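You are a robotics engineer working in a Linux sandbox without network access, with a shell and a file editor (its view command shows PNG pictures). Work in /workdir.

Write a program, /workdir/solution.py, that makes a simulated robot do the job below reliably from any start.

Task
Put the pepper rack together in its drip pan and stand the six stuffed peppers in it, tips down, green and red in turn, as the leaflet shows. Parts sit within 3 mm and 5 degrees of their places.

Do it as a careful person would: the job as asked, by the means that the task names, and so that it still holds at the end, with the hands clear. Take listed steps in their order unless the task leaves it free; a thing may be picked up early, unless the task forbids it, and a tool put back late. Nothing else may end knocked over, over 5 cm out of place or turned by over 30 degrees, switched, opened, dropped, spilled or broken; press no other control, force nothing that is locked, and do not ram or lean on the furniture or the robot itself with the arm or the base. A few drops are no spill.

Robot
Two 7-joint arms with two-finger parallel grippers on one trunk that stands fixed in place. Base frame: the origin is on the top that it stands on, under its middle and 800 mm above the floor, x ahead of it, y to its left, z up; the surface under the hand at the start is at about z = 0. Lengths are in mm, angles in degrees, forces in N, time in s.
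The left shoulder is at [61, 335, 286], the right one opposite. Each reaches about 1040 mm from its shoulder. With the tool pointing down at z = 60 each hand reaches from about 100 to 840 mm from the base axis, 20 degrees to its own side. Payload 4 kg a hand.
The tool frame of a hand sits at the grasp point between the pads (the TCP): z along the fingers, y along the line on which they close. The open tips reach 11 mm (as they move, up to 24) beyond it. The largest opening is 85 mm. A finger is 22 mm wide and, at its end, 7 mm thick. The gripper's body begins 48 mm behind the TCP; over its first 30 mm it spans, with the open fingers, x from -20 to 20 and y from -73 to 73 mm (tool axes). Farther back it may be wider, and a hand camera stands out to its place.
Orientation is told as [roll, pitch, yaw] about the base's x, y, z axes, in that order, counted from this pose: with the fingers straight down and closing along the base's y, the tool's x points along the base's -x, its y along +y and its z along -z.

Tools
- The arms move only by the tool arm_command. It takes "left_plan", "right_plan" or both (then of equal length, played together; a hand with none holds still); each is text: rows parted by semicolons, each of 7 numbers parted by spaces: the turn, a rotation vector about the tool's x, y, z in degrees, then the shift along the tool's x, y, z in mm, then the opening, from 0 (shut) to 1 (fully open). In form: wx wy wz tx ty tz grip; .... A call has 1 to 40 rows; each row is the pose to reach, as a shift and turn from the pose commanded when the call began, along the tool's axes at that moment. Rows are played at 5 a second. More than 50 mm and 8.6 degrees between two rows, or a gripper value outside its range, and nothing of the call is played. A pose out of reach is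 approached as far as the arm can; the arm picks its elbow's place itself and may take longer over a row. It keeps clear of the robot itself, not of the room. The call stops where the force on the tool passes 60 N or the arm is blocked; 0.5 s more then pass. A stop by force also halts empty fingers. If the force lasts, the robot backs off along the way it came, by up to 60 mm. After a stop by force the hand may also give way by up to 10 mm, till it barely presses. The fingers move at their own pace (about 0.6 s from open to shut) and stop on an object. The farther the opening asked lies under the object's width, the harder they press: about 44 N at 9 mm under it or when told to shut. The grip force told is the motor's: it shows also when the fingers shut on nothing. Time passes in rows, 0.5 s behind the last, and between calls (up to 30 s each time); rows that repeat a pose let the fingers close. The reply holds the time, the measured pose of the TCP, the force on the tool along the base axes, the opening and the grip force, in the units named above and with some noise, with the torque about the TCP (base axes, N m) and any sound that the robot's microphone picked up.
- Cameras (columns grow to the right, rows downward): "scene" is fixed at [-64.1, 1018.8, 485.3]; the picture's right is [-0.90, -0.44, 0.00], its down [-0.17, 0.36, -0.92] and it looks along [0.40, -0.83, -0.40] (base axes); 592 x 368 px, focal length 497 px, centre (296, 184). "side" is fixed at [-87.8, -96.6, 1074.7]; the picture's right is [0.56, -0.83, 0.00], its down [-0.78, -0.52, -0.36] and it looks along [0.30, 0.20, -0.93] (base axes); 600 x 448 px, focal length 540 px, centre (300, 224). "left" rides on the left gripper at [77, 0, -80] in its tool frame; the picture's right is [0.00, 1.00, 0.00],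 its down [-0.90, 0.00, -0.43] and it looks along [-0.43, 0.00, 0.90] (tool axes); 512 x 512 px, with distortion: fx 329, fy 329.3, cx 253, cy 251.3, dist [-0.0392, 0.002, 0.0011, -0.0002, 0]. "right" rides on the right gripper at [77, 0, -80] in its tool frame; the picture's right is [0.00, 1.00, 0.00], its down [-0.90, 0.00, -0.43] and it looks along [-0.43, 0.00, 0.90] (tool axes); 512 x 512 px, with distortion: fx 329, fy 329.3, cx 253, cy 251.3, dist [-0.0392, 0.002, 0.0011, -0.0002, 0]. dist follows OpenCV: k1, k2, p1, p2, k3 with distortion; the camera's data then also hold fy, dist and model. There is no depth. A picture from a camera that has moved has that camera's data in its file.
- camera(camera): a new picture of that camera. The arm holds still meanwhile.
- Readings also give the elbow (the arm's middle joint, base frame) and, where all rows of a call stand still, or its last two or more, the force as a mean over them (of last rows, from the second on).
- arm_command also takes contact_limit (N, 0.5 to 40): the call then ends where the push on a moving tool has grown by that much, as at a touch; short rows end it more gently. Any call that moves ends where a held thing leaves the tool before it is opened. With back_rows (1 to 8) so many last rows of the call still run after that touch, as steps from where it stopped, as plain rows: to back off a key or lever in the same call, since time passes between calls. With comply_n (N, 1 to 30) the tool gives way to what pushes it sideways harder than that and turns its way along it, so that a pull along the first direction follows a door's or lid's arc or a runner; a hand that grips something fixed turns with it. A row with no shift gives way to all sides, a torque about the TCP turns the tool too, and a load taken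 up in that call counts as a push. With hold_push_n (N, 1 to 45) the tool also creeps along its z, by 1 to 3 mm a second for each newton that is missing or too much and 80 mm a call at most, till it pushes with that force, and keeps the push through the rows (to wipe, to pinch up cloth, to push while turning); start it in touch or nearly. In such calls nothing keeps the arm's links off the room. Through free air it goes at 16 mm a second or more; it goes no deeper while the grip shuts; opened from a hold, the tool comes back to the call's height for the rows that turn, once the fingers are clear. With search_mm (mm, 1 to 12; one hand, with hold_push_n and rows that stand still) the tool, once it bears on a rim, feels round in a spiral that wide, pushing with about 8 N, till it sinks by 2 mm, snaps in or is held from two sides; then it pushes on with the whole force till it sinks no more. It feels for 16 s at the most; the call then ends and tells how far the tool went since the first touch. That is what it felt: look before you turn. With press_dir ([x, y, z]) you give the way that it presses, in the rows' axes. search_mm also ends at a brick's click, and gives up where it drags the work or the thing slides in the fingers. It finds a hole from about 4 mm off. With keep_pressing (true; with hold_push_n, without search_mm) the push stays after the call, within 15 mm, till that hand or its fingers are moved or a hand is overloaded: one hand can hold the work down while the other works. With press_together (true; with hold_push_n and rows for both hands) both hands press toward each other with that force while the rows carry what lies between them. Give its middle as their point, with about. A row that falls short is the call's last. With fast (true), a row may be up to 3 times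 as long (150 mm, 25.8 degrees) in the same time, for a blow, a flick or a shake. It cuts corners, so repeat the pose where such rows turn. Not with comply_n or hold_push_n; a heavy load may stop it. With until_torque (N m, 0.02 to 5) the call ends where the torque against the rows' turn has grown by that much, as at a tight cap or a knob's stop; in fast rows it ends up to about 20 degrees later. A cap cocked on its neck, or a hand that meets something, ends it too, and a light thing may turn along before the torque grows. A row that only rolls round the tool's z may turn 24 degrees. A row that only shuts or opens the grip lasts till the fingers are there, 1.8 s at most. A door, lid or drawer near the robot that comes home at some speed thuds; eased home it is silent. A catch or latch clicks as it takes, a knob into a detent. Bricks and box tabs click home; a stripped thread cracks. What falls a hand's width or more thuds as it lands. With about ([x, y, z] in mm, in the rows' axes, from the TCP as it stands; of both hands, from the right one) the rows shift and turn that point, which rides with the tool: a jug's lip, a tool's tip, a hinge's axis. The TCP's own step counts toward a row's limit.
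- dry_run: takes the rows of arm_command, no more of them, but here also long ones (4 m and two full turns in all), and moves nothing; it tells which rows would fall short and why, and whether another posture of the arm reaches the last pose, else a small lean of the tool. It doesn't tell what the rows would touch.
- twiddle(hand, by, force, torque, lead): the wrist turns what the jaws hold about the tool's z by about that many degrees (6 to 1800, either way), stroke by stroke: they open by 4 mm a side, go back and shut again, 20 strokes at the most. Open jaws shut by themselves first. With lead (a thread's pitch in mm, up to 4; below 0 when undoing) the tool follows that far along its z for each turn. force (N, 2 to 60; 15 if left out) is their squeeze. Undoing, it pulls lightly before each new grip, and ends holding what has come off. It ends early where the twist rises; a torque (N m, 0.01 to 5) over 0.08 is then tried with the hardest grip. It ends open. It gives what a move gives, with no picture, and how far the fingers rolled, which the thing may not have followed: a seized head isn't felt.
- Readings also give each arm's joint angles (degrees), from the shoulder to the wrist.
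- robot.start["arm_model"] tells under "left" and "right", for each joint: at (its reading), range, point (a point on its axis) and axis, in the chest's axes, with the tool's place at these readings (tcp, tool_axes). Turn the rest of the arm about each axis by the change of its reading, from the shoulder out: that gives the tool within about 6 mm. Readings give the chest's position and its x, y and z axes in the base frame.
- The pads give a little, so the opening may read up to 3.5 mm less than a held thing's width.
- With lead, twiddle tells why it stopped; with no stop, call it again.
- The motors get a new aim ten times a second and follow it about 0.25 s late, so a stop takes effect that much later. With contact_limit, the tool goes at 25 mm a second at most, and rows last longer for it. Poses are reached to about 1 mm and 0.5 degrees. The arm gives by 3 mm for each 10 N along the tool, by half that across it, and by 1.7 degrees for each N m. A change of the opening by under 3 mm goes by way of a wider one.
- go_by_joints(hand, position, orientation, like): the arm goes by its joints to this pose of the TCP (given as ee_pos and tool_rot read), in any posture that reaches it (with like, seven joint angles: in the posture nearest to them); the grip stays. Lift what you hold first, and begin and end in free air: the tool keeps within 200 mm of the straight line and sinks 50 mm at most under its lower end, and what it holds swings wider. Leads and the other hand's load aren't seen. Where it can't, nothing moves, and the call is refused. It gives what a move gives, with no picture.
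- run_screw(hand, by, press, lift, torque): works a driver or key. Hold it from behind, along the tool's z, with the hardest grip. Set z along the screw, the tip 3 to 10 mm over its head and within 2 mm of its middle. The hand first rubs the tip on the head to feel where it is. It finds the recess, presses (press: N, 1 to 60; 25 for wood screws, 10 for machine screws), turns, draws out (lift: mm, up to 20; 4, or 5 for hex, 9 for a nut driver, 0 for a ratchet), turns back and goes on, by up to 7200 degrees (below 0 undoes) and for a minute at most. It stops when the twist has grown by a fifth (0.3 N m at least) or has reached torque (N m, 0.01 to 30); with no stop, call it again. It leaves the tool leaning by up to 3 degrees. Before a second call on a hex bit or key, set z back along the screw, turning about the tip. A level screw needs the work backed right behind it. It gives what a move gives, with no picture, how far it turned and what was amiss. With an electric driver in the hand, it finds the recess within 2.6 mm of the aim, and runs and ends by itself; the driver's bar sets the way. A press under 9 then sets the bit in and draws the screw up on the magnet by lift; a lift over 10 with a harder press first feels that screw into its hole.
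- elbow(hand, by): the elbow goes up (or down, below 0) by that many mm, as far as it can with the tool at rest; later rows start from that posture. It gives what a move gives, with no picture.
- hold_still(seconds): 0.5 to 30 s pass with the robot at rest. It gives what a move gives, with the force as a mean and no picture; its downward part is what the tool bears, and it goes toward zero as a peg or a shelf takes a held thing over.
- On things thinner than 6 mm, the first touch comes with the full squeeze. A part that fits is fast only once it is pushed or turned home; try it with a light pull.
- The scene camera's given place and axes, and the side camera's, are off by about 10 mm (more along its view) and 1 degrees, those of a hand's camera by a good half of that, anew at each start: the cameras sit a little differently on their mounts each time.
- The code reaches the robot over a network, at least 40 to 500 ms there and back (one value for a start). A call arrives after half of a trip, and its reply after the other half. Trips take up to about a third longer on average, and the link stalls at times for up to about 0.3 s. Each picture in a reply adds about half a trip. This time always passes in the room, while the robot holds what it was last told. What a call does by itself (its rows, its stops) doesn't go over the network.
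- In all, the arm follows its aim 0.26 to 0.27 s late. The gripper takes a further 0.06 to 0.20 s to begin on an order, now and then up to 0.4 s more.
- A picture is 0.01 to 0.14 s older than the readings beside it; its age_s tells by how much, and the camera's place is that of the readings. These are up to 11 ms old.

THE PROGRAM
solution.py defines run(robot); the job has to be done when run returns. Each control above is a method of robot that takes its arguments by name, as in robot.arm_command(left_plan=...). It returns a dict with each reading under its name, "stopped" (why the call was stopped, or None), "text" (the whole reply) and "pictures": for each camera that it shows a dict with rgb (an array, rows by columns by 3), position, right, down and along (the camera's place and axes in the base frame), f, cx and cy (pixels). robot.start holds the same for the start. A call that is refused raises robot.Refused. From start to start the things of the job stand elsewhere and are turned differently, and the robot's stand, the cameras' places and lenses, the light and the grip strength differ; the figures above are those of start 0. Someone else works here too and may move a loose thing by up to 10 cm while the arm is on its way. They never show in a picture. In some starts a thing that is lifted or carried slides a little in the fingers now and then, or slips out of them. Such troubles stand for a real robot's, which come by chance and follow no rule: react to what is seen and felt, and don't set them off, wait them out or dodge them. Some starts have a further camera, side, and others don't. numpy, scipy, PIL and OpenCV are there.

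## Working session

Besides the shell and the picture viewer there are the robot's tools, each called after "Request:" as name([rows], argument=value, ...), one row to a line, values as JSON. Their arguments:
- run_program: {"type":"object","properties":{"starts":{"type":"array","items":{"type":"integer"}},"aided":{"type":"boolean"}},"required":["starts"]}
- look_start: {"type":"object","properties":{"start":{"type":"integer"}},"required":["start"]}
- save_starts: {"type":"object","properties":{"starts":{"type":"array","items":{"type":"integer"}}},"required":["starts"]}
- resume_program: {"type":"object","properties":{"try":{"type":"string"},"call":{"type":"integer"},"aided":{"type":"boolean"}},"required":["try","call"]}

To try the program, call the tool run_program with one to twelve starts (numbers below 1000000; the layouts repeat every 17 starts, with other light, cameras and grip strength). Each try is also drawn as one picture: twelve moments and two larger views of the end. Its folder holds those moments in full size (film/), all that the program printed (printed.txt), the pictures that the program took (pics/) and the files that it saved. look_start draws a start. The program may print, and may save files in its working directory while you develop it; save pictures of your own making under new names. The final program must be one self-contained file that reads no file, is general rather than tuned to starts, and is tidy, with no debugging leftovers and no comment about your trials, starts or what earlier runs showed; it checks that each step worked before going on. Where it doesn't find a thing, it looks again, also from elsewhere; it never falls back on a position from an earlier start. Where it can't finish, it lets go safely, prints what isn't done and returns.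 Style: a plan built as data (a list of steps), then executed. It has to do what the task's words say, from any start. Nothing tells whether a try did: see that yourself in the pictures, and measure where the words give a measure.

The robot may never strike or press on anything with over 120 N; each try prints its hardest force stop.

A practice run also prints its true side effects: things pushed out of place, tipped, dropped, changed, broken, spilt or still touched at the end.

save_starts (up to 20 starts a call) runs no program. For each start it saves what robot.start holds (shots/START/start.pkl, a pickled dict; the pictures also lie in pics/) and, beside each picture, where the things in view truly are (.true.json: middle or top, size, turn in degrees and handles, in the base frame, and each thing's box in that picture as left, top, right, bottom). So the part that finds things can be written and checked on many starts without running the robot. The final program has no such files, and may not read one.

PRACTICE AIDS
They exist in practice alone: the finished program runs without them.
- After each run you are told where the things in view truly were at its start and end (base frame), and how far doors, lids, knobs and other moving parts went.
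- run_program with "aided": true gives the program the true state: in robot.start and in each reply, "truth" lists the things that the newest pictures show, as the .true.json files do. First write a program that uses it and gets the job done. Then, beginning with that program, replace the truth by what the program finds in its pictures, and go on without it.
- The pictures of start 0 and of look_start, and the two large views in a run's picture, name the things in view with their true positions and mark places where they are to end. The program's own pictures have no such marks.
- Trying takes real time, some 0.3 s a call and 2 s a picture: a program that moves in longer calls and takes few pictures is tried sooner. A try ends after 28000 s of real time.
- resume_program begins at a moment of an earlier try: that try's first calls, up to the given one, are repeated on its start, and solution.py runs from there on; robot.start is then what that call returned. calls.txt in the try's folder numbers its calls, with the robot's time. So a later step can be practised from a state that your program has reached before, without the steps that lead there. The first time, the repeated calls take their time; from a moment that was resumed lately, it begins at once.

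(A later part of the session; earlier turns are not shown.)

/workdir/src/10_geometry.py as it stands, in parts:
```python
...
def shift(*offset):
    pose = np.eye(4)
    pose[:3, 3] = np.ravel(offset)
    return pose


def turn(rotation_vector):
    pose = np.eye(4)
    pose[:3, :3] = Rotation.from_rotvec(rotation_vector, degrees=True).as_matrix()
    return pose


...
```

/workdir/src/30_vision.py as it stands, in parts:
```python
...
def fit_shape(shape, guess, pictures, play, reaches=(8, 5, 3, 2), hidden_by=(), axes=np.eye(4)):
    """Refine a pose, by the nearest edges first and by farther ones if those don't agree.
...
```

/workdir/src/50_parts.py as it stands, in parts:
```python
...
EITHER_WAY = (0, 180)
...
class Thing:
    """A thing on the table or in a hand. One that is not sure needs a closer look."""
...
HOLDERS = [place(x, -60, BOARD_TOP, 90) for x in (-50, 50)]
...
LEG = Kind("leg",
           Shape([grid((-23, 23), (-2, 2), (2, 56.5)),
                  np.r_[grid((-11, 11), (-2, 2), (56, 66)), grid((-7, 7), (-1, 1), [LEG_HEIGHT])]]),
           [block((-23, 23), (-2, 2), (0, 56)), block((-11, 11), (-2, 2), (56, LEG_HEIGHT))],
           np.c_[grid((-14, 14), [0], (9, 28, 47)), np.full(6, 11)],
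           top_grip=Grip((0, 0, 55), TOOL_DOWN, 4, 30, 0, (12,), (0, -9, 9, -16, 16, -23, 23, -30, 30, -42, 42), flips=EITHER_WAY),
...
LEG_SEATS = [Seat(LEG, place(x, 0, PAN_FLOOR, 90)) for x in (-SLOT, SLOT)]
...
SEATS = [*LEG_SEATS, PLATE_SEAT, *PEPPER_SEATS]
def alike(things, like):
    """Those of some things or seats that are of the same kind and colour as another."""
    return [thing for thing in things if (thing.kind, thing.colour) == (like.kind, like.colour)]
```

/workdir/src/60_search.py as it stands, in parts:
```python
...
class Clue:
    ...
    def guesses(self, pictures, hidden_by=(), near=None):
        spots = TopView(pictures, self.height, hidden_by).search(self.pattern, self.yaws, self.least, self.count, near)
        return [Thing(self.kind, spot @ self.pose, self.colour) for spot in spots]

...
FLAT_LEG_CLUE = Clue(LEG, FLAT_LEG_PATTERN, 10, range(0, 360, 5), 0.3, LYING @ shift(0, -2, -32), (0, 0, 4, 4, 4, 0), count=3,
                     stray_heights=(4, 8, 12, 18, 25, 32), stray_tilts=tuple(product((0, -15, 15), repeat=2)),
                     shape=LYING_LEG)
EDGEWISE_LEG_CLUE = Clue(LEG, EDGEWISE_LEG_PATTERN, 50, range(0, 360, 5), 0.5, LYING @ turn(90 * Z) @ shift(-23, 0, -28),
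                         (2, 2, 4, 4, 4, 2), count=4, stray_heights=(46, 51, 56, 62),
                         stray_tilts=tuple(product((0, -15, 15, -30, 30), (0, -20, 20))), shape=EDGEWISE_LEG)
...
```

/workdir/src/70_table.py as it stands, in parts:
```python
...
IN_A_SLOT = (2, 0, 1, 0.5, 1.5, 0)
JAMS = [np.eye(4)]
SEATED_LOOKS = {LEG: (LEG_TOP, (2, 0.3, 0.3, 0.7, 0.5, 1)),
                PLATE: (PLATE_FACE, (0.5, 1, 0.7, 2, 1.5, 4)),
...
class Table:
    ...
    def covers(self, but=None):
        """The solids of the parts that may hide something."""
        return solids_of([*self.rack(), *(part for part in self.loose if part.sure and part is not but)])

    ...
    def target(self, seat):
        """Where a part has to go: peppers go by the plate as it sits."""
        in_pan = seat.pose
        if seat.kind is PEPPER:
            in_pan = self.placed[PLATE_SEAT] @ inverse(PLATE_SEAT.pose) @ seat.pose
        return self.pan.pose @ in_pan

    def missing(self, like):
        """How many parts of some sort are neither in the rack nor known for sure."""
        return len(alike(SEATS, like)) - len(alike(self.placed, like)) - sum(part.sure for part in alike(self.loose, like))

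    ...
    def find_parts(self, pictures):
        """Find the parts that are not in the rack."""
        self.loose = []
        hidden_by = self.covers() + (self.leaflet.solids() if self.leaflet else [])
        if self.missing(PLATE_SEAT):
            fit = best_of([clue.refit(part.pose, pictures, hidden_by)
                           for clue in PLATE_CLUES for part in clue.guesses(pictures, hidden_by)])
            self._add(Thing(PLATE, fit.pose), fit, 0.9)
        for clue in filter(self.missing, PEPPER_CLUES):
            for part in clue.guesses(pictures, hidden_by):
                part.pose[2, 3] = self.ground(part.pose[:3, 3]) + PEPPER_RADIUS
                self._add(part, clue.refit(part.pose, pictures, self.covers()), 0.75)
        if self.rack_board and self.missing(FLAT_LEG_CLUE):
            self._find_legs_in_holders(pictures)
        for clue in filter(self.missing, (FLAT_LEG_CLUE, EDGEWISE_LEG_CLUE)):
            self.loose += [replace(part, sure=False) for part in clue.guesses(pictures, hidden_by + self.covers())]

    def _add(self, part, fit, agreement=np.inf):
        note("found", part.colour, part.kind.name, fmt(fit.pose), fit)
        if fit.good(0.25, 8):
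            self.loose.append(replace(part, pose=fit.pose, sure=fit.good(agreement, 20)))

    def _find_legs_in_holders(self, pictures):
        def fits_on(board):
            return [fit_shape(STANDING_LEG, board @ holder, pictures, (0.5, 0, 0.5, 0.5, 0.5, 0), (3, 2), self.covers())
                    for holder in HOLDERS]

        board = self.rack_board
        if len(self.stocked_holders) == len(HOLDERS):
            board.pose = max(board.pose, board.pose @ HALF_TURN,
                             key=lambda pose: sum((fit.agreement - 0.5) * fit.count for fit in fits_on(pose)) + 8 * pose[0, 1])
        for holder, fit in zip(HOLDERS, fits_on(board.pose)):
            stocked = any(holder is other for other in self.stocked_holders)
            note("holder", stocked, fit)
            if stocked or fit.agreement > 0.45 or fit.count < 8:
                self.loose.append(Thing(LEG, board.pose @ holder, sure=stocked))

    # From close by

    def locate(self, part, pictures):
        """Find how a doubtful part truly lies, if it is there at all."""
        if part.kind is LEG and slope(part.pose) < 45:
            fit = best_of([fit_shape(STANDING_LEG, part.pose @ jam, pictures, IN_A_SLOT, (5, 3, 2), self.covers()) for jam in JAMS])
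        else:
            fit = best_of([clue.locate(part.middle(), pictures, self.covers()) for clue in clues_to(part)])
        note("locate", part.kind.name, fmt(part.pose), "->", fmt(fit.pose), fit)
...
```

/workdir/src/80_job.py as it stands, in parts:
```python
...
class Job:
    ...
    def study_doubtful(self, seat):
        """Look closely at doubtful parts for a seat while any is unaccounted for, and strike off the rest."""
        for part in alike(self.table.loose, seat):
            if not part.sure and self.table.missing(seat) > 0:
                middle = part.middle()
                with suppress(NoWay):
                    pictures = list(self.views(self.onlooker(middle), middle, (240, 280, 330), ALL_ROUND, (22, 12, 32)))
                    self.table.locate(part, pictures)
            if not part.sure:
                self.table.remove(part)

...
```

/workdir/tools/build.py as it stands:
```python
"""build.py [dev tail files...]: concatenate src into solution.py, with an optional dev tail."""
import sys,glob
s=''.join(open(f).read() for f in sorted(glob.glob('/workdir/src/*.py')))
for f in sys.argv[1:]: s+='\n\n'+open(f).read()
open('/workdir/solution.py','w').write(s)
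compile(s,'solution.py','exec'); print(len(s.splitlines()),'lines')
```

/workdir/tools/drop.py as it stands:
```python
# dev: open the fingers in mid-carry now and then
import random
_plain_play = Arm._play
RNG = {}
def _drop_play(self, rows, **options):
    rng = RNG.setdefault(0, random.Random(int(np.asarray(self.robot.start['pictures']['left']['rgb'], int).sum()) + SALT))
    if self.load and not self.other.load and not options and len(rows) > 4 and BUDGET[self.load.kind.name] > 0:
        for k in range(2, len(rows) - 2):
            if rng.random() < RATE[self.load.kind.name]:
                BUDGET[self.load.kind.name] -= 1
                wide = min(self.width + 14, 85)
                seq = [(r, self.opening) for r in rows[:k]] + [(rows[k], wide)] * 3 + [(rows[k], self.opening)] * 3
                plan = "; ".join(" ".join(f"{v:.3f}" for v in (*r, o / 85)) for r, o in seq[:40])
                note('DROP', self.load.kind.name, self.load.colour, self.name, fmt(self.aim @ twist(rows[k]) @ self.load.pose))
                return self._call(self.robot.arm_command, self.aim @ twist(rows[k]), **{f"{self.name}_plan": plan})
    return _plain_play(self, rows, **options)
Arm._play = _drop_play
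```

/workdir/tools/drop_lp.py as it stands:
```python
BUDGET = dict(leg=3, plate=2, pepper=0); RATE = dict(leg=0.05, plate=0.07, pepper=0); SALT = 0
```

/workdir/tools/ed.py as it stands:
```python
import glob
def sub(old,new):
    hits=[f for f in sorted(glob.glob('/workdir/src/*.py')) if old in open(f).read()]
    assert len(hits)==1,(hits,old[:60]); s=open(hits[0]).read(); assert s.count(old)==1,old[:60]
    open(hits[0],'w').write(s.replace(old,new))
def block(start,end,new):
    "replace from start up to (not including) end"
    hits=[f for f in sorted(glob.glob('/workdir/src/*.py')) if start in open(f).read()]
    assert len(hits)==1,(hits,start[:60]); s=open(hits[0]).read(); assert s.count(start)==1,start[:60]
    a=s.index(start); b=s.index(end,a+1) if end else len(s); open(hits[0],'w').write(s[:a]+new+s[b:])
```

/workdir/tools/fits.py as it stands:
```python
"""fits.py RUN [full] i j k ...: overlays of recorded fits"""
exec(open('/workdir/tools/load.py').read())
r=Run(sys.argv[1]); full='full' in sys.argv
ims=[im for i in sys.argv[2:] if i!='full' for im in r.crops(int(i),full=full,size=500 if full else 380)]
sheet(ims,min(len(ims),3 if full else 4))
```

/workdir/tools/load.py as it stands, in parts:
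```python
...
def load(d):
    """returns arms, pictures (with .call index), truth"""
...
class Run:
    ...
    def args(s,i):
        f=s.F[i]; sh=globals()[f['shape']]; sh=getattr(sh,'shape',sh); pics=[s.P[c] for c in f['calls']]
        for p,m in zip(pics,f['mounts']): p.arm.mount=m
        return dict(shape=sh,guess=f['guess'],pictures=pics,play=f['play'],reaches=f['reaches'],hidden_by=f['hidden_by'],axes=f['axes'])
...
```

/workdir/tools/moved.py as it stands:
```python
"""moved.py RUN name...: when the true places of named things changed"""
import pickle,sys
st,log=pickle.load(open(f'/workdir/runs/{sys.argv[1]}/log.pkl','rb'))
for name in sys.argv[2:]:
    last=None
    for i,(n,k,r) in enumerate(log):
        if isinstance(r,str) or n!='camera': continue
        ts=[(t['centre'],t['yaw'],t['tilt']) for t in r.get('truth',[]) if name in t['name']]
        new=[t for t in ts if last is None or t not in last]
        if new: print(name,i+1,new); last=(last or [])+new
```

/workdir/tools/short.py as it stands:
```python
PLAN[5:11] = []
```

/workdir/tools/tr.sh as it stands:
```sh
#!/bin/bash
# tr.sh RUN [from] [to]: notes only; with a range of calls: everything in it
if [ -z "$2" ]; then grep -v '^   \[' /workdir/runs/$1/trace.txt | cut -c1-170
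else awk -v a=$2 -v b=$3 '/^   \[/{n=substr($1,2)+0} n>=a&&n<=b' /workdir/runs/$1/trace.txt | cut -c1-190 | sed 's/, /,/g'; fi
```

```bash
cd /workdir && cat > /tmp/e.py <<'E'
exec(open('tools/ed.py').read())
sub('''JAMS = [np.eye(4)]
''','''JAMS = [np.eye(4)] + [turn(end * Z) @ shift((14 * np.tan(np.radians(lean)) - 23.5) * X) @ turn(-lean * Y) @ shift(23 * X)
                      for end, lean in product(EITHER_WAY, (12, 24, 36))]
''')
block('''        if self.rack_board and self.missing(FLAT_LEG_CLUE):''','''    def _add(self''','''        if self.rack_board and self.missing(FLAT_LEG_CLUE):
            self._find_legs_in_holders(pictures)
        if self.missing(FLAT_LEG_CLUE):
            leads = [part.pose for clue in (FLAT_LEG_CLUE, EDGEWISE_LEG_CLUE) for part in clue.guesses(pictures, hidden_by + self.covers())]
            leads += [self.target(seat) for seat in LEG_SEATS if seat not in self.placed]
            self.loose += [Thing(LEG, lead, sure=False) for lead in leads]

''')
block('''        for holder, fit in zip(HOLDERS, fits_on(board.pose)):''','''    # From close by''','''        self.loose += [Thing(LEG, board.pose @ holder, sure=any(holder is other for other in self.stocked_holders))
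                       for holder in HOLDERS]

''')
sub('''        return len(alike(SEATS, like)) - len(alike(self.placed, like)) - sum(part.sure for part in alike(self.loose, like))''',
'''        known = len(alike(self.placed, like)) + sum(part.sure for part in alike(self.loose, like))
        return max(len(alike(SEATS, like)) - known, 0)''')
sub('self.table.missing(seat) > 0:','self.table.missing(seat):')
E
python3 /tmp/e.py; cat > /tmp/a.py <<'E'
exec(open('/workdir/tools/load.py').read())
for d in ['019_start57']+['020_start%d'%k for k in range(59,65)]:
    r=Run(d)
    for i,f in enumerate(r.F):
        if f['shape']=='STANDING_LEG' and len(f['calls'])==2:
            a=r.args(i); fs=[fit_shape(**{**a,'guess':a['guess']@j}) for j in JAMS]
            print(d,i,' '.join('%.2f/%d'%(q.agreement,q.count) for q in fs))
E
python3 /tmp/a.py
```

```text
019_start57 126 0.37/59 0.25/65 0.22/73 0.19/81 0.32/59 0.21/61 0.26/69
019_start57 195 0.88/72 0.27/75 0.26/84 0.20/88 0.33/69 0.24/72 0.22/73
020_start59 218 0.39/61 0.32/65 0.25/73 0.14/78 0.45/62 0.33/60 0.37/68
020_start59 526 0.36/59 0.35/65 0.24/74 0.23/79 0.26/61 0.30/61 0.26/68
020_start59 677 0.23/48 0.23/47 0.34/61 0.26/54 0.41/49 0.25/67 0.30/69
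020_start59 678 0.34/59 0.32/65 0.24/71 0.18/79 0.38/61 0.33/61 0.37/67
020_start59 734 0.23/48 0.34/47 0.32/57 0.27/71 0.21/48 0.27/51 0.24/54
020_start59 790 0.46/46 0.33/48 0.29/68 0.22/72 0.34/47 0.28/50 0.22/54
020_start60 250 0.30/66 0.19/73 0.19/79 0.22/85 0.18/66 0.13/67 0.20/70
020_start60 307 0.42/59 0.32/60 0.39/66 0.31/72 0.27/64 0.24/68 0.30/60
020_start60 364 0.35/57 0.32/60 0.42/66 0.30/71 0.35/63 0.35/46 0.29/65
020_start60 421 0.40/50 0.45/53 0.44/61 0.36/69 0.49/55 0.33/58 0.31/64
020_start61 82 0.70/60 0.30/64 0.38/69 0.22/79 0.39/62 0.38/66 0.26/74
020_start62 82 0.86/50 0.37/49 0.47/68 0.40/78 0.42/53 0.33/60 0.30/60
020_start62 115 0.89/63 0.30/69 0.29/77 0.25/84 0.36/64 0.38/63 0.21/70
020_start62 116 0.74/62 0.30/66 0.25/76 0.23/82 0.39/62 0.44/62 0.31/70
```

```bash
cd /workdir && python3 tools/build.py tools/short.py tools/rec.py tools/dev.py tools/drop_lp.py tools/drop.py
```

```text
1958 lines
```

Request:
run_program(starts=[59,60,65,66,67,68], aided=true)

```text
start 59: the program ran to its end; ended at 596 s after 251 calls; force stops 0; side effects: none; picture: runs/021_start59/film.png
truly, at the start (base frame, mm): drip pan middle [505.0, 51.0, 10.0], turned 158.0 degrees; rack leg middle [328.0, 418.0, 44.0], turned -94.0 degrees; rack leg middle [321.0, 318.0, 44.0], turned -94.0 degrees; holed rack plate middle [434.0, 360.0, 22.0], turned -94.0 degrees; green stuffed pepper middle [277.0, -256.0, 24.0], turned -88.0 degrees; red stuffed pepper middle [280.0, -331.0, 24.0], turned -88.0 degrees; green stuffed pepper middle [395.0, -327.0, 24.0], turned -88.0 degrees; red stuffed pepper middle [283.0, -406.0, 24.0], turned -88.0 degrees; green stuffed pepper middle [398.0, -402.0, 24.0], turned -88.0 degrees; red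 stuffed pepper middle [392.0, -252.0, 24.0], turned -88.0 degrees; pepper board middle [342.0, -332.0, 6.0], turned -88.0 degrees; leaflet middle [642.0, 390.0, 133.0], turned -90.0 degrees; rack board middle [384.0, 364.0, 13.0], turned -94.0 degrees
truly, at the end (base frame, mm): drip pan middle [505.0, 51.0, 10.0], turned 158.0 degrees; rack leg middle [622.0, 4.0, 40.0], turned -22.0 degrees; rack leg middle [388.0, 97.0, 40.0], turned 159.0 degrees; holed rack plate middle [505.0, 50.0, 56.0], turned 158.0 degrees; green stuffed pepper middle [277.0, -256.0, 24.0], turned -88.0 degrees; red stuffed pepper middle [280.0, -331.0, 24.0], turned -88.0 degrees; green stuffed pepper middle [395.0, -327.0, 24.0], turned -88.0 degrees; red stuffed pepper middle [283.0, -406.0, 24.0], turned -88.0 degrees; green stuffed pepper middle [398.0, -402.0, 24.0], turned -88.0 degrees; red stuffed pepper middle [392.0, -252.0, 24.0], turned -88.0 degrees; rack board middle [384.0, 363.0, 13.0], turned -94.0 degrees; pepper board middle [342.0, -332.0, 6.0], turned -88.0 degrees; leaflet middle [642.0, 390.0, 133.0], turned -90.0 degrees
stand leg 1 in its socket: the leg slipped out of the left hand
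stand leg 1 in its socket: the leg slipped out of the left hand
stand leg 1 in its socket: the leg slipped out of the left hand
stand leg 2 in its socket: the leg slipped out of the right hand
lay the plate over the tabs: the plate slipped out of the left hand

start 60: the program ran to its end; ended at 902 s after 301 calls; force stops 0; side effects: none; picture: runs/021_start60/film.png
truly, at the start (base frame, mm): drip pan middle [396.0, 36.0, 10.0], turned 147.0 degrees; rack leg middle [231.0, 466.0, 44.0], turned -77.0 degrees; rack leg middle [253.0, 368.0, 44.0], turned -77.0 degrees; holed rack plate middle [349.0, 442.0, 22.0], turned -77.0 degrees; green stuffed pepper middle [323.0, -210.0, 24.0], turned -86.0 degrees; red stuffed pepper middle [328.0, -285.0, 24.0], turned -86.0 degrees; green stuffed pepper middle [443.0, -278.0, 24.0], turned -86.0 degrees; red stuffed pepper middle [332.0, -360.0, 24.0], turned -86.0 degrees; green stuffed pepper middle [447.0, -353.0, 24.0], turned -86.0 degrees; red stuffed pepper middle [438.0, -203.0, 24.0], turned -86.0 degrees; pepper board middle [390.0, -284.0, 6.0], turned -86.0 degrees; leaflet middle [570.0, 417.0, 133.0], turned -87.0 degrees; rack board middle [300.0, 430.0, 13.0], turned -77.0 degrees
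truly, at the end (base frame, mm): drip pan middle [396.0, 36.0, 10.0], turned 147.0 degrees; rack leg middle [502.0, -32.0, 40.0], turned 148.0 degrees; rack leg middle [290.0, 104.0, 40.0], turned -33.0 degrees; holed rack plate middle [404.0, 154.0, 6.0], turned 149.0 degrees; green stuffed pepper middle [323.0, -210.0, 24.0], turned -86.0 degrees; red stuffed pepper middle [328.0, -285.0, 24.0], turned -86.0 degrees; green stuffed pepper middle [443.0, -278.0, 24.0], turned -86.0 degrees; red stuffed pepper middle [332.0, -360.0, 24.0], turned -86.0 degrees; green stuffed pepper middle [448.0, -359.0, 24.0], turned -86.0 degrees; red stuffed pepper middle [438.0, -203.0, 24.0], turned -86.0 degrees; leaflet middle [570.0, 417.0, 133.0], turned -87.0 degrees; rack board middle [300.0, 430.0, 13.0], turned -77.0 degrees; pepper board middle [390.0, -284.0, 6.0], turned -86.0 degrees
stand leg 1 in its socket: the leg slipped out of the left hand
stand leg 1 in its socket: the leg slipped out of the left hand
stand leg 1 in its socket: the leg slipped out of the left hand
stand leg 1 in its socket: the right arm refused a move: it found no way there; nothing moved
stand leg 1 in its socket: the leg slipped out of the right hand
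lay the plate over the tabs: the plate slipped out of the left hand
lay the plate over the tabs: the plate slipped out of the left hand
lay the plate over the tabs: the fingers find no room round the plate
lay the plate over the tabs: the fingers find no room round the plate
lay the plate over the tabs: the fingers find no room round the plate
lay the plate over the tabs: the fingers find no room round the plate
lay the plate over the tabs: the fingers find no room round the plate
lay the plate over the tabs: the fingers find no room round the plate
lay the plate over the tabs: the fingers find no room round the plate
not done: lay the plate over the tabs

start 65: the program ran to its end; ended at 564 s after 225 calls; force stops 0; side effects: none; picture: runs/021_start65/film.png
truly, at the start (base frame, mm): drip pan middle [233.0, 29.0, 10.0], turned -90.0 degrees; rack leg middle [226.0, 402.0, 44.0], turned -85.0 degrees; rack leg middle [236.0, 302.0, 44.0], turned -85.0 degrees; holed rack plate middle [366.0, 180.0, 15.0], turned 98.0 degrees; green stuffed pepper middle [217.0, -257.0, 24.0], turned -87.0 degrees; red stuffed pepper middle [221.0, -332.0, 24.0], turned -87.0 degrees; green stuffed pepper middle [336.0, -326.0, 24.0], turned -87.0 degrees; red stuffed pepper middle [225.0, -407.0, 24.0], turned -87.0 degrees; green stuffed pepper middle [340.0, -401.0, 24.0], turned -87.0 degrees; red stuffed pepper middle [332.0, -251.0, 24.0], turned -87.0 degrees; pepper board middle [283.0, -332.0, 6.0], turned -87.0 degrees; leaflet middle [534.0, 389.0, 133.0], turned -88.0 degrees
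truly, at the end (base frame, mm): drip pan middle [233.0, 29.0, 10.0], turned -90.0 degrees; rack leg middle [237.0, -99.0, 43.0], turned -90.0 degrees; rack leg middle [234.0, 155.0, 40.0], turned 90.0 degrees; holed rack plate middle [325.0, 34.0, 6.0], turned 90.0 degrees; green stuffed pepper middle [217.0, -257.0, 24.0], turned -87.0 degrees; red stuffed pepper middle [221.0, -332.0, 24.0], turned -87.0 degrees; green stuffed pepper middle [336.0, -326.0, 24.0], turned -87.0 degrees; red stuffed pepper middle [225.0, -407.0, 24.0], turned -87.0 degrees; green stuffed pepper middle [340.0, -401.0, 24.0], turned -87.0 degrees; red stuffed pepper middle [332.0, -251.0, 24.0], turned -87.0 degrees; rack board middle [291.0, 358.0, 13.0], turned -85.0 degrees; leaflet middle [534.0, 389.0, 133.0], turned -88.0 degrees; pepper board middle [283.0, -332.0, 6.0], turned -87.0 degrees
stand leg 1 in its socket: the leg slipped out of the left hand
stand leg 1 in its socket: the leg slipped out of the right hand
stand leg 1 in its socket: the leg slipped out of the right hand
lay the plate over the tabs: the plate slipped out of the left hand
lay the plate over the tabs: the plate slipped out of the left hand
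stand leg 1 in its socket: no  leg is in sight
Traceback (most recent call last):
  File "solution.py", line 1904, in run
    try: fn(rec)
         ~~^^^^^
  File "solution.py", line 1857, in run
    step.action(job, *([step.seat] if step.seat else []))
    ~~~~~~~~~~~^^^^^^^^^^^^^^^^^^^^^^^^^^^^^^^^^^^^^^^^^^
  File "solution.py", line 1778, in fill
    arm = self.fetch(seat)
  File "solution.py", line 1715, in fetch
    arm = self.loaded_arm() or self.pick(seat)
                               ~~~~~~~~~^^^^^^
  File "solution.py", line 1637, in pick
    self.study_doubtful(seat)
    ~~~~~~~~~~~~~~~~~~~^^^^^^
  File "solution.py", line 1572, in study_doubtful
    self.table.locate(part, pictures)
    ~~~~~~~~~~~~~~~~~^^^^^^^^^^^^^^^^
  File "solution.py", line 1348, in locate
    note("locate", part.kind.name, fmt(part.pose), "->", fmt(fit.pose), fit)
    ~~~~^^^^^^^^^^^^^^^^^^^^^^^^^^^^^^^^^^^^^^^^^^^^^^^^^^^^^^^^^^^^^^^^^^^^
  File "solution.py", line 1923, in note
    def note(*a): _note(*[round(x, 2) if isinstance(x, float) else '%.2f/%d #%d' % (x.agreement, x.count, x.index) if isinstance(x, Fit) else x for x in a])
                                                                                                          ^^^^^^^
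AttributeError: 'Fit' object has no attribute 'index'

start 66: the program ran to its end; ended at 272 s after 101 calls; force stops 0; side effects: none; picture: runs/021_start66/film.png
truly, at the start (base frame, mm): drip pan middle [328.0, -40.0, 10.0], turned 94.0 degrees; rack leg middle [290.0, 347.0, 44.0], turned -90.0 degrees; rack leg middle [291.0, 247.0, 44.0], turned -90.0 degrees; holed rack plate middle [400.0, 298.0, 22.0], turned -90.0 degrees; green stuffed pepper middle [237.0, -299.0, 24.0], turned -89.0 degrees; red stuffed pepper middle [238.0, -374.0, 24.0], turned -89.0 degrees; green stuffed pepper middle [353.0, -372.0, 24.0], turned -89.0 degrees; red stuffed pepper middle [239.0, -449.0, 24.0], turned -89.0 degrees; green stuffed pepper middle [354.0, -447.0, 24.0], turned -89.0 degrees; red stuffed pepper middle [352.0, -297.0, 24.0], turned -89.0 degrees; pepper board middle [300.0, -376.0, 6.0], turned -89.0 degrees; rack board middle [350.0, 297.0, 13.0], turned -90.0 degrees; leaflet middle [591.0, 297.0, 133.0], turned -93.0 degrees
truly, at the end (base frame, mm): drip pan middle [328.0, -40.0, 10.0], turned 94.0 degrees; rack leg middle [319.0, 86.0, 40.0], turned -86.0 degrees; rack leg middle [338.0, -165.0, 40.0], turned -86.0 degrees; holed rack plate middle [328.0, -39.0, 56.0], turned -86.0 degrees; green stuffed pepper middle [237.0, -299.0, 24.0], turned -89.0 degrees; red stuffed pepper middle [238.0, -374.0, 24.0], turned -89.0 degrees; green stuffed pepper middle [353.0, -372.0, 24.0], turned -89.0 degrees; red stuffed pepper middle [239.0, -449.0, 24.0], turned -89.0 degrees; green stuffed pepper middle [354.0, -447.0, 24.0], turned -89.0 degrees; red stuffed pepper middle [352.0, -297.0, 24.0], turned -89.0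 degrees; pepper board middle [300.0, -376.0, 6.0], turned -89.0 degrees; rack board middle [350.0, 297.0, 13.0], turned -90.0 degrees; leaflet middle [591.0, 297.0, 133.0], turned -93.0 degrees
lay the plate over the tabs: the plate slipped out of the left hand

start 67: the program ran to its end; ended at 445 s after 183 calls; force stops 0; side effects: none; picture: runs/021_start67/film.png
truly, at the start (base frame, mm): drip pan middle [414.0, 76.0, 10.0], turned 169.0 degrees; rack leg middle [322.0, 498.0, 44.0], turned -99.0 degrees; rack leg middle [306.0, 399.0, 44.0], turned -99.0 degrees; holed rack plate middle [423.0, 431.0, 22.0], turned -99.0 degrees; green stuffed pepper middle [279.0, -167.0, 24.0], turned -78.0 degrees; red stuffed pepper middle [294.0, -240.0, 24.0], turned -78.0 degrees; green stuffed pepper middle [407.0, -216.0, 24.0], turned -78.0 degrees; red stuffed pepper middle [310.0, -314.0, 24.0], turned -78.0 degrees; green stuffed pepper middle [423.0, -290.0, 24.0], turned -78.0 degrees; red stuffed pepper middle [391.0, -143.0, 24.0], turned -78.0 degrees; pepper board middle [356.0, -230.0, 6.0], turned -78.0 degrees; leaflet middle [626.0, 465.0, 133.0], turned -90.0 degrees; rack board middle [373.0, 439.0, 13.0], turned -99.0 degrees
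truly, at the end (base frame, mm): drip pan middle [414.0, 76.0, 10.0], turned 169.0 degrees; rack leg middle [291.0, 102.0, 40.0], turned 169.0 degrees; rack leg middle [538.0, 52.0, 40.0], turned 169.0 degrees; holed rack plate middle [414.0, 77.0, 56.0], turned 168.0 degrees; green stuffed pepper middle [279.0, -167.0, 24.0], turned -78.0 degrees; red stuffed pepper middle [294.0, -240.0, 24.0], turned -78.0 degrees; green stuffed pepper middle [407.0, -216.0, 24.0], turned -78.0 degrees; red stuffed pepper middle [310.0, -314.0, 24.0], turned -78.0 degrees; green stuffed pepper middle [423.0, -290.0, 24.0], turned -78.0 degrees; red stuffed pepper middle [391.0, -143.0, 24.0], turned -78.0 degrees; rack board middle [373.0, 439.0, 13.0], turned -99.0 degrees; pepper board middle [356.0, -230.0, 6.0], turned -78.0 degrees; leaflet middle [626.0, 465.0, 133.0], turned -90.0 degrees
stand leg 1 in its socket: the leg slipped out of the left hand
stand leg 2 in its socket: the leg slipped out of the left hand
stand leg 2 in its socket: the leg slipped out of the right hand

start 68: the program ran to its end; ended at 266 s after 104 calls; force stops 0; side effects: none; picture: runs/021_start68/film.png
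truly, at the start (base frame, mm): drip pan middle [294.0, 104.0, 10.0], turned -157.0 degrees; rack leg middle [193.0, 507.0, 44.0], turned -78.0 degrees; rack leg middle [213.0, 409.0, 44.0], turned -78.0 degrees; holed rack plate middle [311.0, 481.0, 22.0], turned -78.0 degrees; green stuffed pepper middle [270.0, -148.0, 24.0], turned -101.0 degrees; red stuffed pepper middle [256.0, -222.0, 24.0], turned -101.0 degrees; green stuffed pepper middle [369.0, -244.0, 24.0], turned -101.0 degrees; red stuffed pepper middle [242.0, -296.0, 24.0], turned -101.0 degrees; green stuffed pepper middle [355.0, -317.0, 24.0], turned -101.0 degrees; red stuffed pepper middle [383.0, -170.0, 24.0], turned -101.0 degrees; pepper board middle [316.0, -237.0, 6.0], turned -101.0 degrees; leaflet middle [519.0, 463.0, 133.0], turned -90.0 degrees
truly, at the end (base frame, mm): drip pan middle [294.0, 104.0, 10.0], turned -157.0 degrees; rack leg middle [410.0, 153.0, 40.0], turned -158.0 degrees; rack leg middle [178.0, 56.0, 40.0], turned -157.0 degrees; holed rack plate middle [294.0, 104.0, 56.0], turned -157.0 degrees; green stuffed pepper middle [270.0, -148.0, 24.0], turned -101.0 degrees; red stuffed pepper middle [256.0, -222.0, 24.0], turned -101.0 degrees; green stuffed pepper middle [369.0, -244.0, 24.0], turned -101.0 degrees; red stuffed pepper middle [242.0, -296.0, 24.0], turned -101.0 degrees; green stuffed pepper middle [355.0, -317.0, 24.0], turned -101.0 degrees; red stuffed pepper middle [383.0, -170.0, 24.0], turned -101.0 degrees; leaflet middle [519.0, 463.0, 133.0], turned -90.0 degrees; rack board middle [262.0, 471.0, 13.0], turned -78.0 degrees; pepper board middle [316.0, -237.0, 6.0], turned -101.0 degrees
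lay the plate over the tabs: the plate slipped out of the left hand
```

```bash
cd /workdir; tools/tr.sh 021_start60 | grep -n -E "DROP|!!|==|found  plate|locate plate" | tail -32; echo; tools/tr.sh 021_start65 | tail -32; ls runs/021_start60 runs/021_start60/film
```

```text
123:== lay the plate over the tabs
124:locate plate (324.0,194.9,13.2|173.8 s0.5) -> (323.5,195.0,12.5|173.8 s0.2) 0.95/705 #256
126:DROP plate  left (377.6,108.6,120.7|158.7 s0.5)
127:!! the plate slipped out of the left hand
128:found  plate (403.0,153.4,14.4|149.5 s9.3) 0.68/424 #300
139:== lay the plate over the tabs
140:locate plate (403.0,153.4,14.4|149.5 s9.3) -> (404.2,154.2,4.2|149.9 s22.4) 0.72/722 #321
141:!! the fingers find no room round the plate
142:found  plate (405.5,153.9,10.0|148.4 s3.6) 0.58/384 #369
153:== lay the plate over the tabs
154:locate plate (405.5,153.9,10.0|148.4 s3.6) -> (404.7,154.8,8.4|149.1 s12.7) 0.69/715 #392
155:!! the fingers find no room round the plate
156:found  plate (403.0,157.0,15.7|149.3 s11.0) 0.69/366 #438
167:== lay the plate over the tabs
168:locate plate (403.0,157.0,15.7|149.3 s11.0) -> (404.2,155.3,7.4|149.2 s23.7) 0.72/723 #466
169:!! the fingers find no room round the plate
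170:found  plate (404.8,154.2,7.7|149.5 s6.4) 0.76/389 #507
181:== lay the plate over the tabs
182:locate plate (404.8,154.2,7.7|149.5 s6.4) -> (405.0,154.6,7.4|149.5 s22.2) 0.73/739 #535
183:!! the fingers find no room round the plate
184:found  plate (436.0,133.2,16.4|149.2 s9.2) 0.61/338 #577
195:== lay the plate over the tabs
196:locate plate (436.0,133.2,16.4|149.2 s9.2) -> (404.2,154.4,4.3|149.5 s10.2) 0.71/680 #594
197:!! the fingers find no room round the plate
198:found  plate (404.6,153.3,11.9|149.2 s3.6) 0.65/404 #645
209:== lay the plate over the tabs
210:locate plate (404.6,153.3,11.9|149.2 s3.6) -> (404.5,154.8,6.7|149.5 s21.6) 0.74/729 #672
211:!! the fingers find no room round the plate
212:found  plate (405.7,155.7,9.5|148.9 s4.5) 0.57/409 #714
223:== lay the plate over the tabs
224:locate plate (405.7,155.7,9.5|148.9 s4.5) -> (403.8,154.0,2.1|149.4 s15.1) 0.84/756 #741
225:!! the fingers find no room round the plate

found red pepper (229.2,-406.3,24.6|-87.1 s90.6) 0.83/42 #247
confirm pan (233.7,29.4,0.0|89.9 s0.0) -> (233.1,28.9,0.0|89.8 s0.0) 0.98/116 #248
measure plate (1.4,2.7,1.0|0.6 s0.4) 0.17/341 #249
measure leg (-0.1,0.1,0.2|0.0 s2.9) 0.26/31 #250
measure leg (0.0,0.0,0.1|-0.0 s0.4) 0.97/31 #251
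confirm pan (233.1,28.9,0.0|89.8 s0.0) -> (233.1,28.8,0.0|89.8 s0.0) 0.98/252 #252
measure plate (1.2,2.6,0.5|0.6 s0.6) 0.17/340 #253
measure plate (-1.2,0.9,-1.7|1.0 s0.3) 0.11/344 #254
measure leg (-0.1,0.1,0.2|0.0 s2.9) 0.26/31 #255
measure leg (-0.0,0.1,0.4|0.0 s2.9) 0.25/28 #256
measure leg (-0.0,0.0,0.1|-0.0 s0.3) 0.97/31 #257
measure leg (-0.3,-0.0,0.2|0.0 s0.5) 1.00/36 #258
== stand leg 1 in its socket
locate leg (232.6,-97.3,4.2|179.8 s2.9) -> (230.6,-97.8,9.0|-179.8 s12.2) 0.56/50 #260
!! no  leg is in sight
found  plate (323.8,34.8,2.2|90.2 s3.8) 0.82/465 #269
found green pepper (340.3,-325.9,24.4|-87.0 s89.9) 0.83/48 #277
found green pepper (344.5,-400.9,24.4|-87.0 s90.2) 0.97/34 #278
found green pepper (221.6,-256.9,24.4|-86.9 s90.1) 0.93/27 #279
found red pepper (336.4,-250.8,24.1|-87.1 s89.7) 0.89/46 #280
found red pepper (225.5,-331.8,24.5|-87.2 s90.2) 0.97/29 #281
found red pepper (229.2,-407.0,24.4|-87.0 s90.1) 0.93/30 #282
confirm pan (233.3,29.6,-0.0|89.9 s0.0) -> (233.3,29.0,-0.0|89.9 s0.0) 0.95/118 #283
measure plate (2.3,3.2,3.6|0.5 s1.1) 0.13/336 #284
measure leg (-0.0,0.2,0.3|0.1 s3.2) 0.34/32 #285
measure leg (0.0,0.0,0.1|0.0 s0.4) 0.97/31 #286
== stand leg 1 in its socket
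locate leg (226.4,401.9,8.0|5.3 s0.0) -> (231.5,403.1,21.5|6.0 s36.0) 0.21/72 #290
locate leg (235.6,302.3,8.0|5.3 s0.0) -> (237.6,302.6,12.8|5.9 s12.2) 0.17/76 #295
locate leg (325.0,172.0,8.0|0.0 s90.0) -> (326.3,114.9,6.4|0.1 s90.7) 0.62/136 #311
locate leg (264.0,416.0,8.0|-65.0 s90.0) -> (177.6,401.4,10.5|90.5 s94.1) 0.53/135 #314
locate leg (220.3,205.6,8.0|-175.0 s90.0) -> (187.0,289.8,10.5|107.0 s99.1) 0.50/120 #329
runs/021_start60:
calls.txt
film
film.png
fits.pkl
log.pkl
pics
printed.txt
solution.py
trace.txt

runs/021_start60/film:
00_0s.png
01_38s.png
02_70s.png
03_111s.png
04_154s.png
05_209s.png
06_261s.png
07_331s.png
08_413s.png
09_572s.png
10_743s.png
11_902s.png
```

View /workdir/runs/021_start60/film.png

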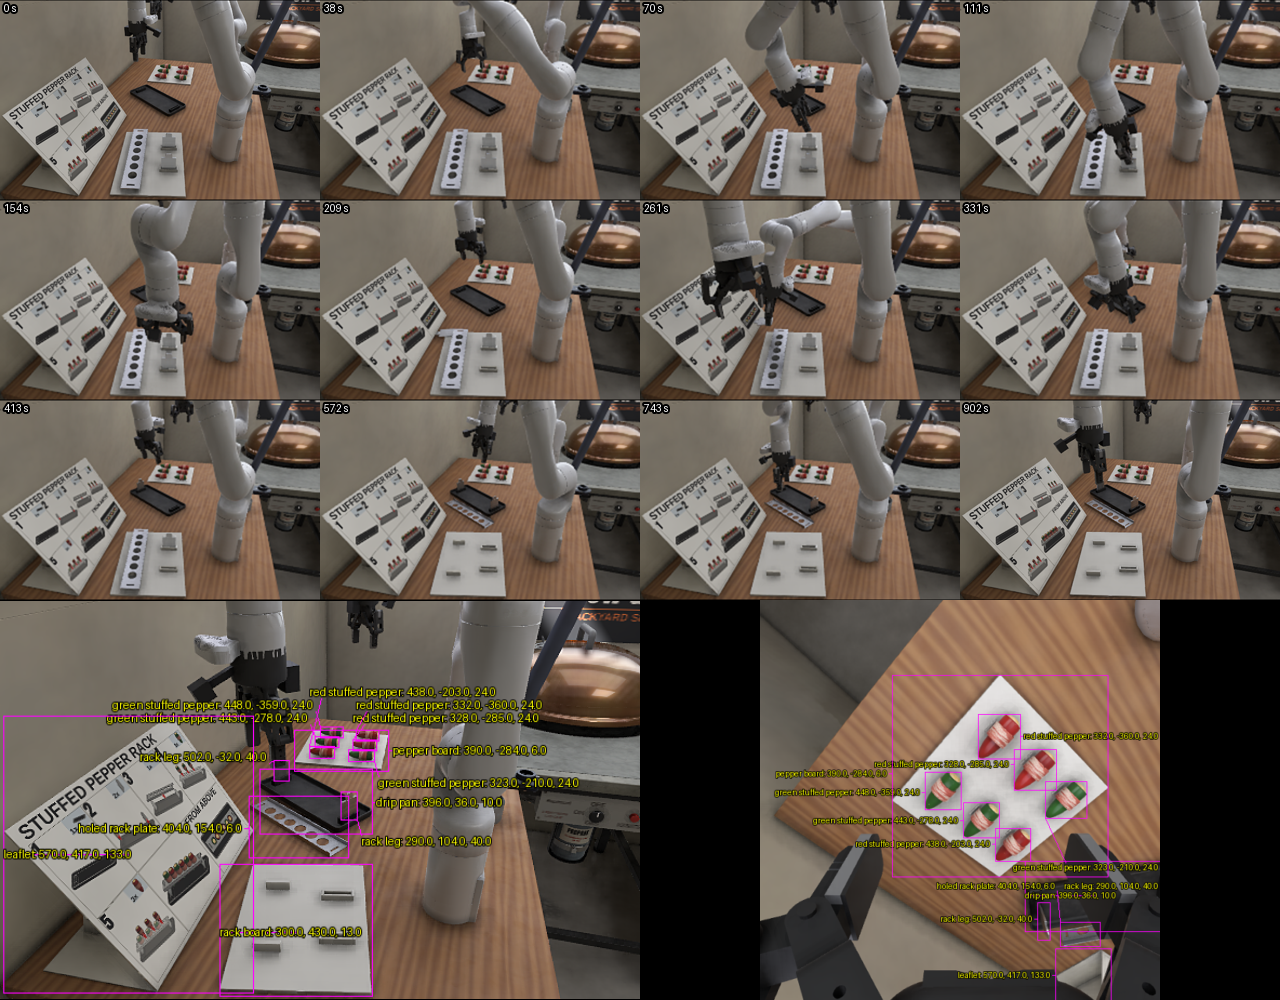

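```bash
cd /workdir && python3 tools/moved.py 021_start60 plate | tail -3; python3 tools/moved.py 021_start65 plate "rack leg" | grep -E "plate|\[23[0-9]" | tail -8; for d in runs/01[0-9]_*; do if [ -f $d/trace.txt ]; then grep -H -B3 "slipped" $d/trace.txt | cut -c6-200; fi; done | cut -c1-170; python3 tools/fits.py 021_start60 741; cp view/a.png view/b.png; python3 tools/fits.py 021_start65 260 256
```

```text
plate 2 [([349.0, 442.0, 22.0], -77.0, 0)]
plate 192 [([324.0, 195.0, 6.0], 174.0, 0)]
plate 214 [([404.0, 154.0, 6.0], 149.0, 180)]
plate 180 [([325.0, 34.0, 6.0], 90.0, 180)]
rack leg 2 [([226.0, 402.0, 44.0], -85.0, 0), ([236.0, 302.0, 44.0], -85.0, 0)]
rack leg 108 [([233.0, -98.0, 72.0], -90.0, 0)]
rack leg 117 [([233.0, -97.0, 40.0], -90.0, 0)]
rack leg 143 [([235.0, 155.0, 72.0], 90.0, 0)]
rack leg 152 [([234.0, 155.0, 40.0], 90.0, 0)]
rack leg 163 [([233.0, 155.0, 40.0], 90.0, 0)]
rack leg 180 [([237.0, -99.0, 43.0], -90.0, 8)]
012_start24/trace.txt-   [21] t53 left rows2 [238.2, 454.7, 74.3] [0.1, 23.1, 5.4] w 4.0 21.7 F [0.2, 0.7, 0.1]  
012_start24/trace.txt-   [22] t55 left rows7 [239.3, 454.8, 134.3] [0.1, 23.1, 5.4] w 4.0 22.4 F [-0.9, -0.7, -0.9]  
012_start24/trace.txt-   [23] t60 left rows19 [494.9, 56.1, 104.5] [-0.3, 23.4, -94.7] w 0.1 20.7 F [-0.3, 0.8, -0.1] stopped in row 19 (left hand): the held thing left t
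012_start24/trace.txt:!! the leg slipped out of the left hand
013_start46/trace.txt-   [38] t96 left rows12 feel [285.2, 420.0, 75.9] [-0.2, 16.1, -12.0] w 29.5 0.1 F [0.1, -0.1, -0.6]  
013_start46/trace.txt-   [39] t98 left rows2 [285.3, 420.0, 75.9] [0.2, 15.9, -11.8] w 4.1 18.1 F [-0.2, 1.0, 1.0]  
013_start46/trace.txt-   [40] t101 left rows7 [286.0, 419.7, 135.0] [0.3, 15.9, -11.8] w 0.2 17.3 F [-0.3, 0.9, -0.1] stopped in row 7 (left hand): the held thing left th
013_start46/trace.txt:!! the leg slipped out of the left hand
017_start41/trace.txt-!! the plate did not go down over both tabs
017_start41/trace.txt-   [96] t279 left rows5 [375.1, 71.2, 123.2] [-0.4, -24.6, 175.0] w 56.0 37.0 F [0.1, 0.0, -2.3]  
017_start41/trace.txt-   [97] t282 left rows14 [341.5, 294.8, 166.8] [-1.9, -10.2, -156.5] w 34.4 0.1 F [-0.3, -0.7, 0.1] stopped in row 11 (left hand): the held thing le
017_start41/trace.txt:!! the plate slipped out of the left hand
018_start41/trace.txt-   [21] t66 left rows12 feel [247.6, 354.1, 76.0] [-0.1, 23.1, 5.4] w 29.6 0.1 F [-0.3, -0.3, -0.5]  
018_start41/trace.txt-   [22] t68 left rows2 [247.7, 354.0, 76.1] [-0.1, 23.0, 5.4] w 3.9 33.0 F [0.5, 0.2, 0.0]  
018_start41/trace.txt-   [23] t70 left rows7 [247.1, 355.5, 137.5] [-0.1, 23.0, 5.4] w 0.3 29.3 F [0.8, 0.7, 0.5] stopped in row 7 (left hand): the held thing left the to
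018_start41/trace.txt:!! the leg slipped out of the left hand

018_start41/trace.txt-   [86] t243 left rows2 [250.6, 354.2, 76.9] [0.2, -30.0, -173.9] w 3.6 33.0 F [-0.2, -0.6, 0.1]  
018_start41/trace.txt-   [87] t245 left rows7 [252.0, 353.8, 137.5] [0.3, -30.0, -173.9] w 3.6 33.5 F [-0.7, 1.0, -0.6]  
018_start41/trace.txt-   [88] t248 left rows15 [288.6, 272.7, 126.9] [0.2, -30.6, 146.9] w 0.1 29.5 F [0.8, 0.5, 0.6] stopped in row 7 (left hand): the held thing left th
018_start41/trace.txt:!! the leg slipped out of the left hand
019_start57/trace.txt-   [21] t56 left rows2 [239.3, 523.7, 76.6] [0.1, -16.1, -177.9] w 4.1 31.8 F [0.1, 0.8, 0.6]  
019_start57/trace.txt-   [22] t58 left rows7 [238.8, 524.3, 136.2] [0.1, -16.1, -177.9] w 4.1 32.2 F [0.3, -0.8, -0.6]  
019_start57/trace.txt-   [23] t60 left rows18 [343.6, 314.8, 113.4] [-2.2, -16.2, 160.1] w 0.0 29.2 F [-0.5, 0.1, 0.5] stopped in row 8 (left hand): the held thing left t
019_start57/trace.txt:!! the leg slipped out of the left hand

019_start57/trace.txt-   [41] t105 left rows12 feel [245.6, 422.6, 76.9] [0.0, -23.2, -177.7] w 30.1 0.0 F [-0.8, -0.3, 0.0]  
019_start57/trace.txt-   [42] t106 left rows2 [245.6, 423.0, 76.9] [0.2, -22.8, -177.8] w 4.0 31.8 F [0.3, 1.6, -0.2]  
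019_start57/trace.txt-   [43] t108 left rows7 [245.0, 424.1, 137.9] [0.4, -22.8, -177.8] w 0.2 28.9 F [1.1, -0.6, -0.6] stopped in row 7 (left hand): the held thing left 
019_start57/trace.txt:!! the leg slipped out of the left hand
```

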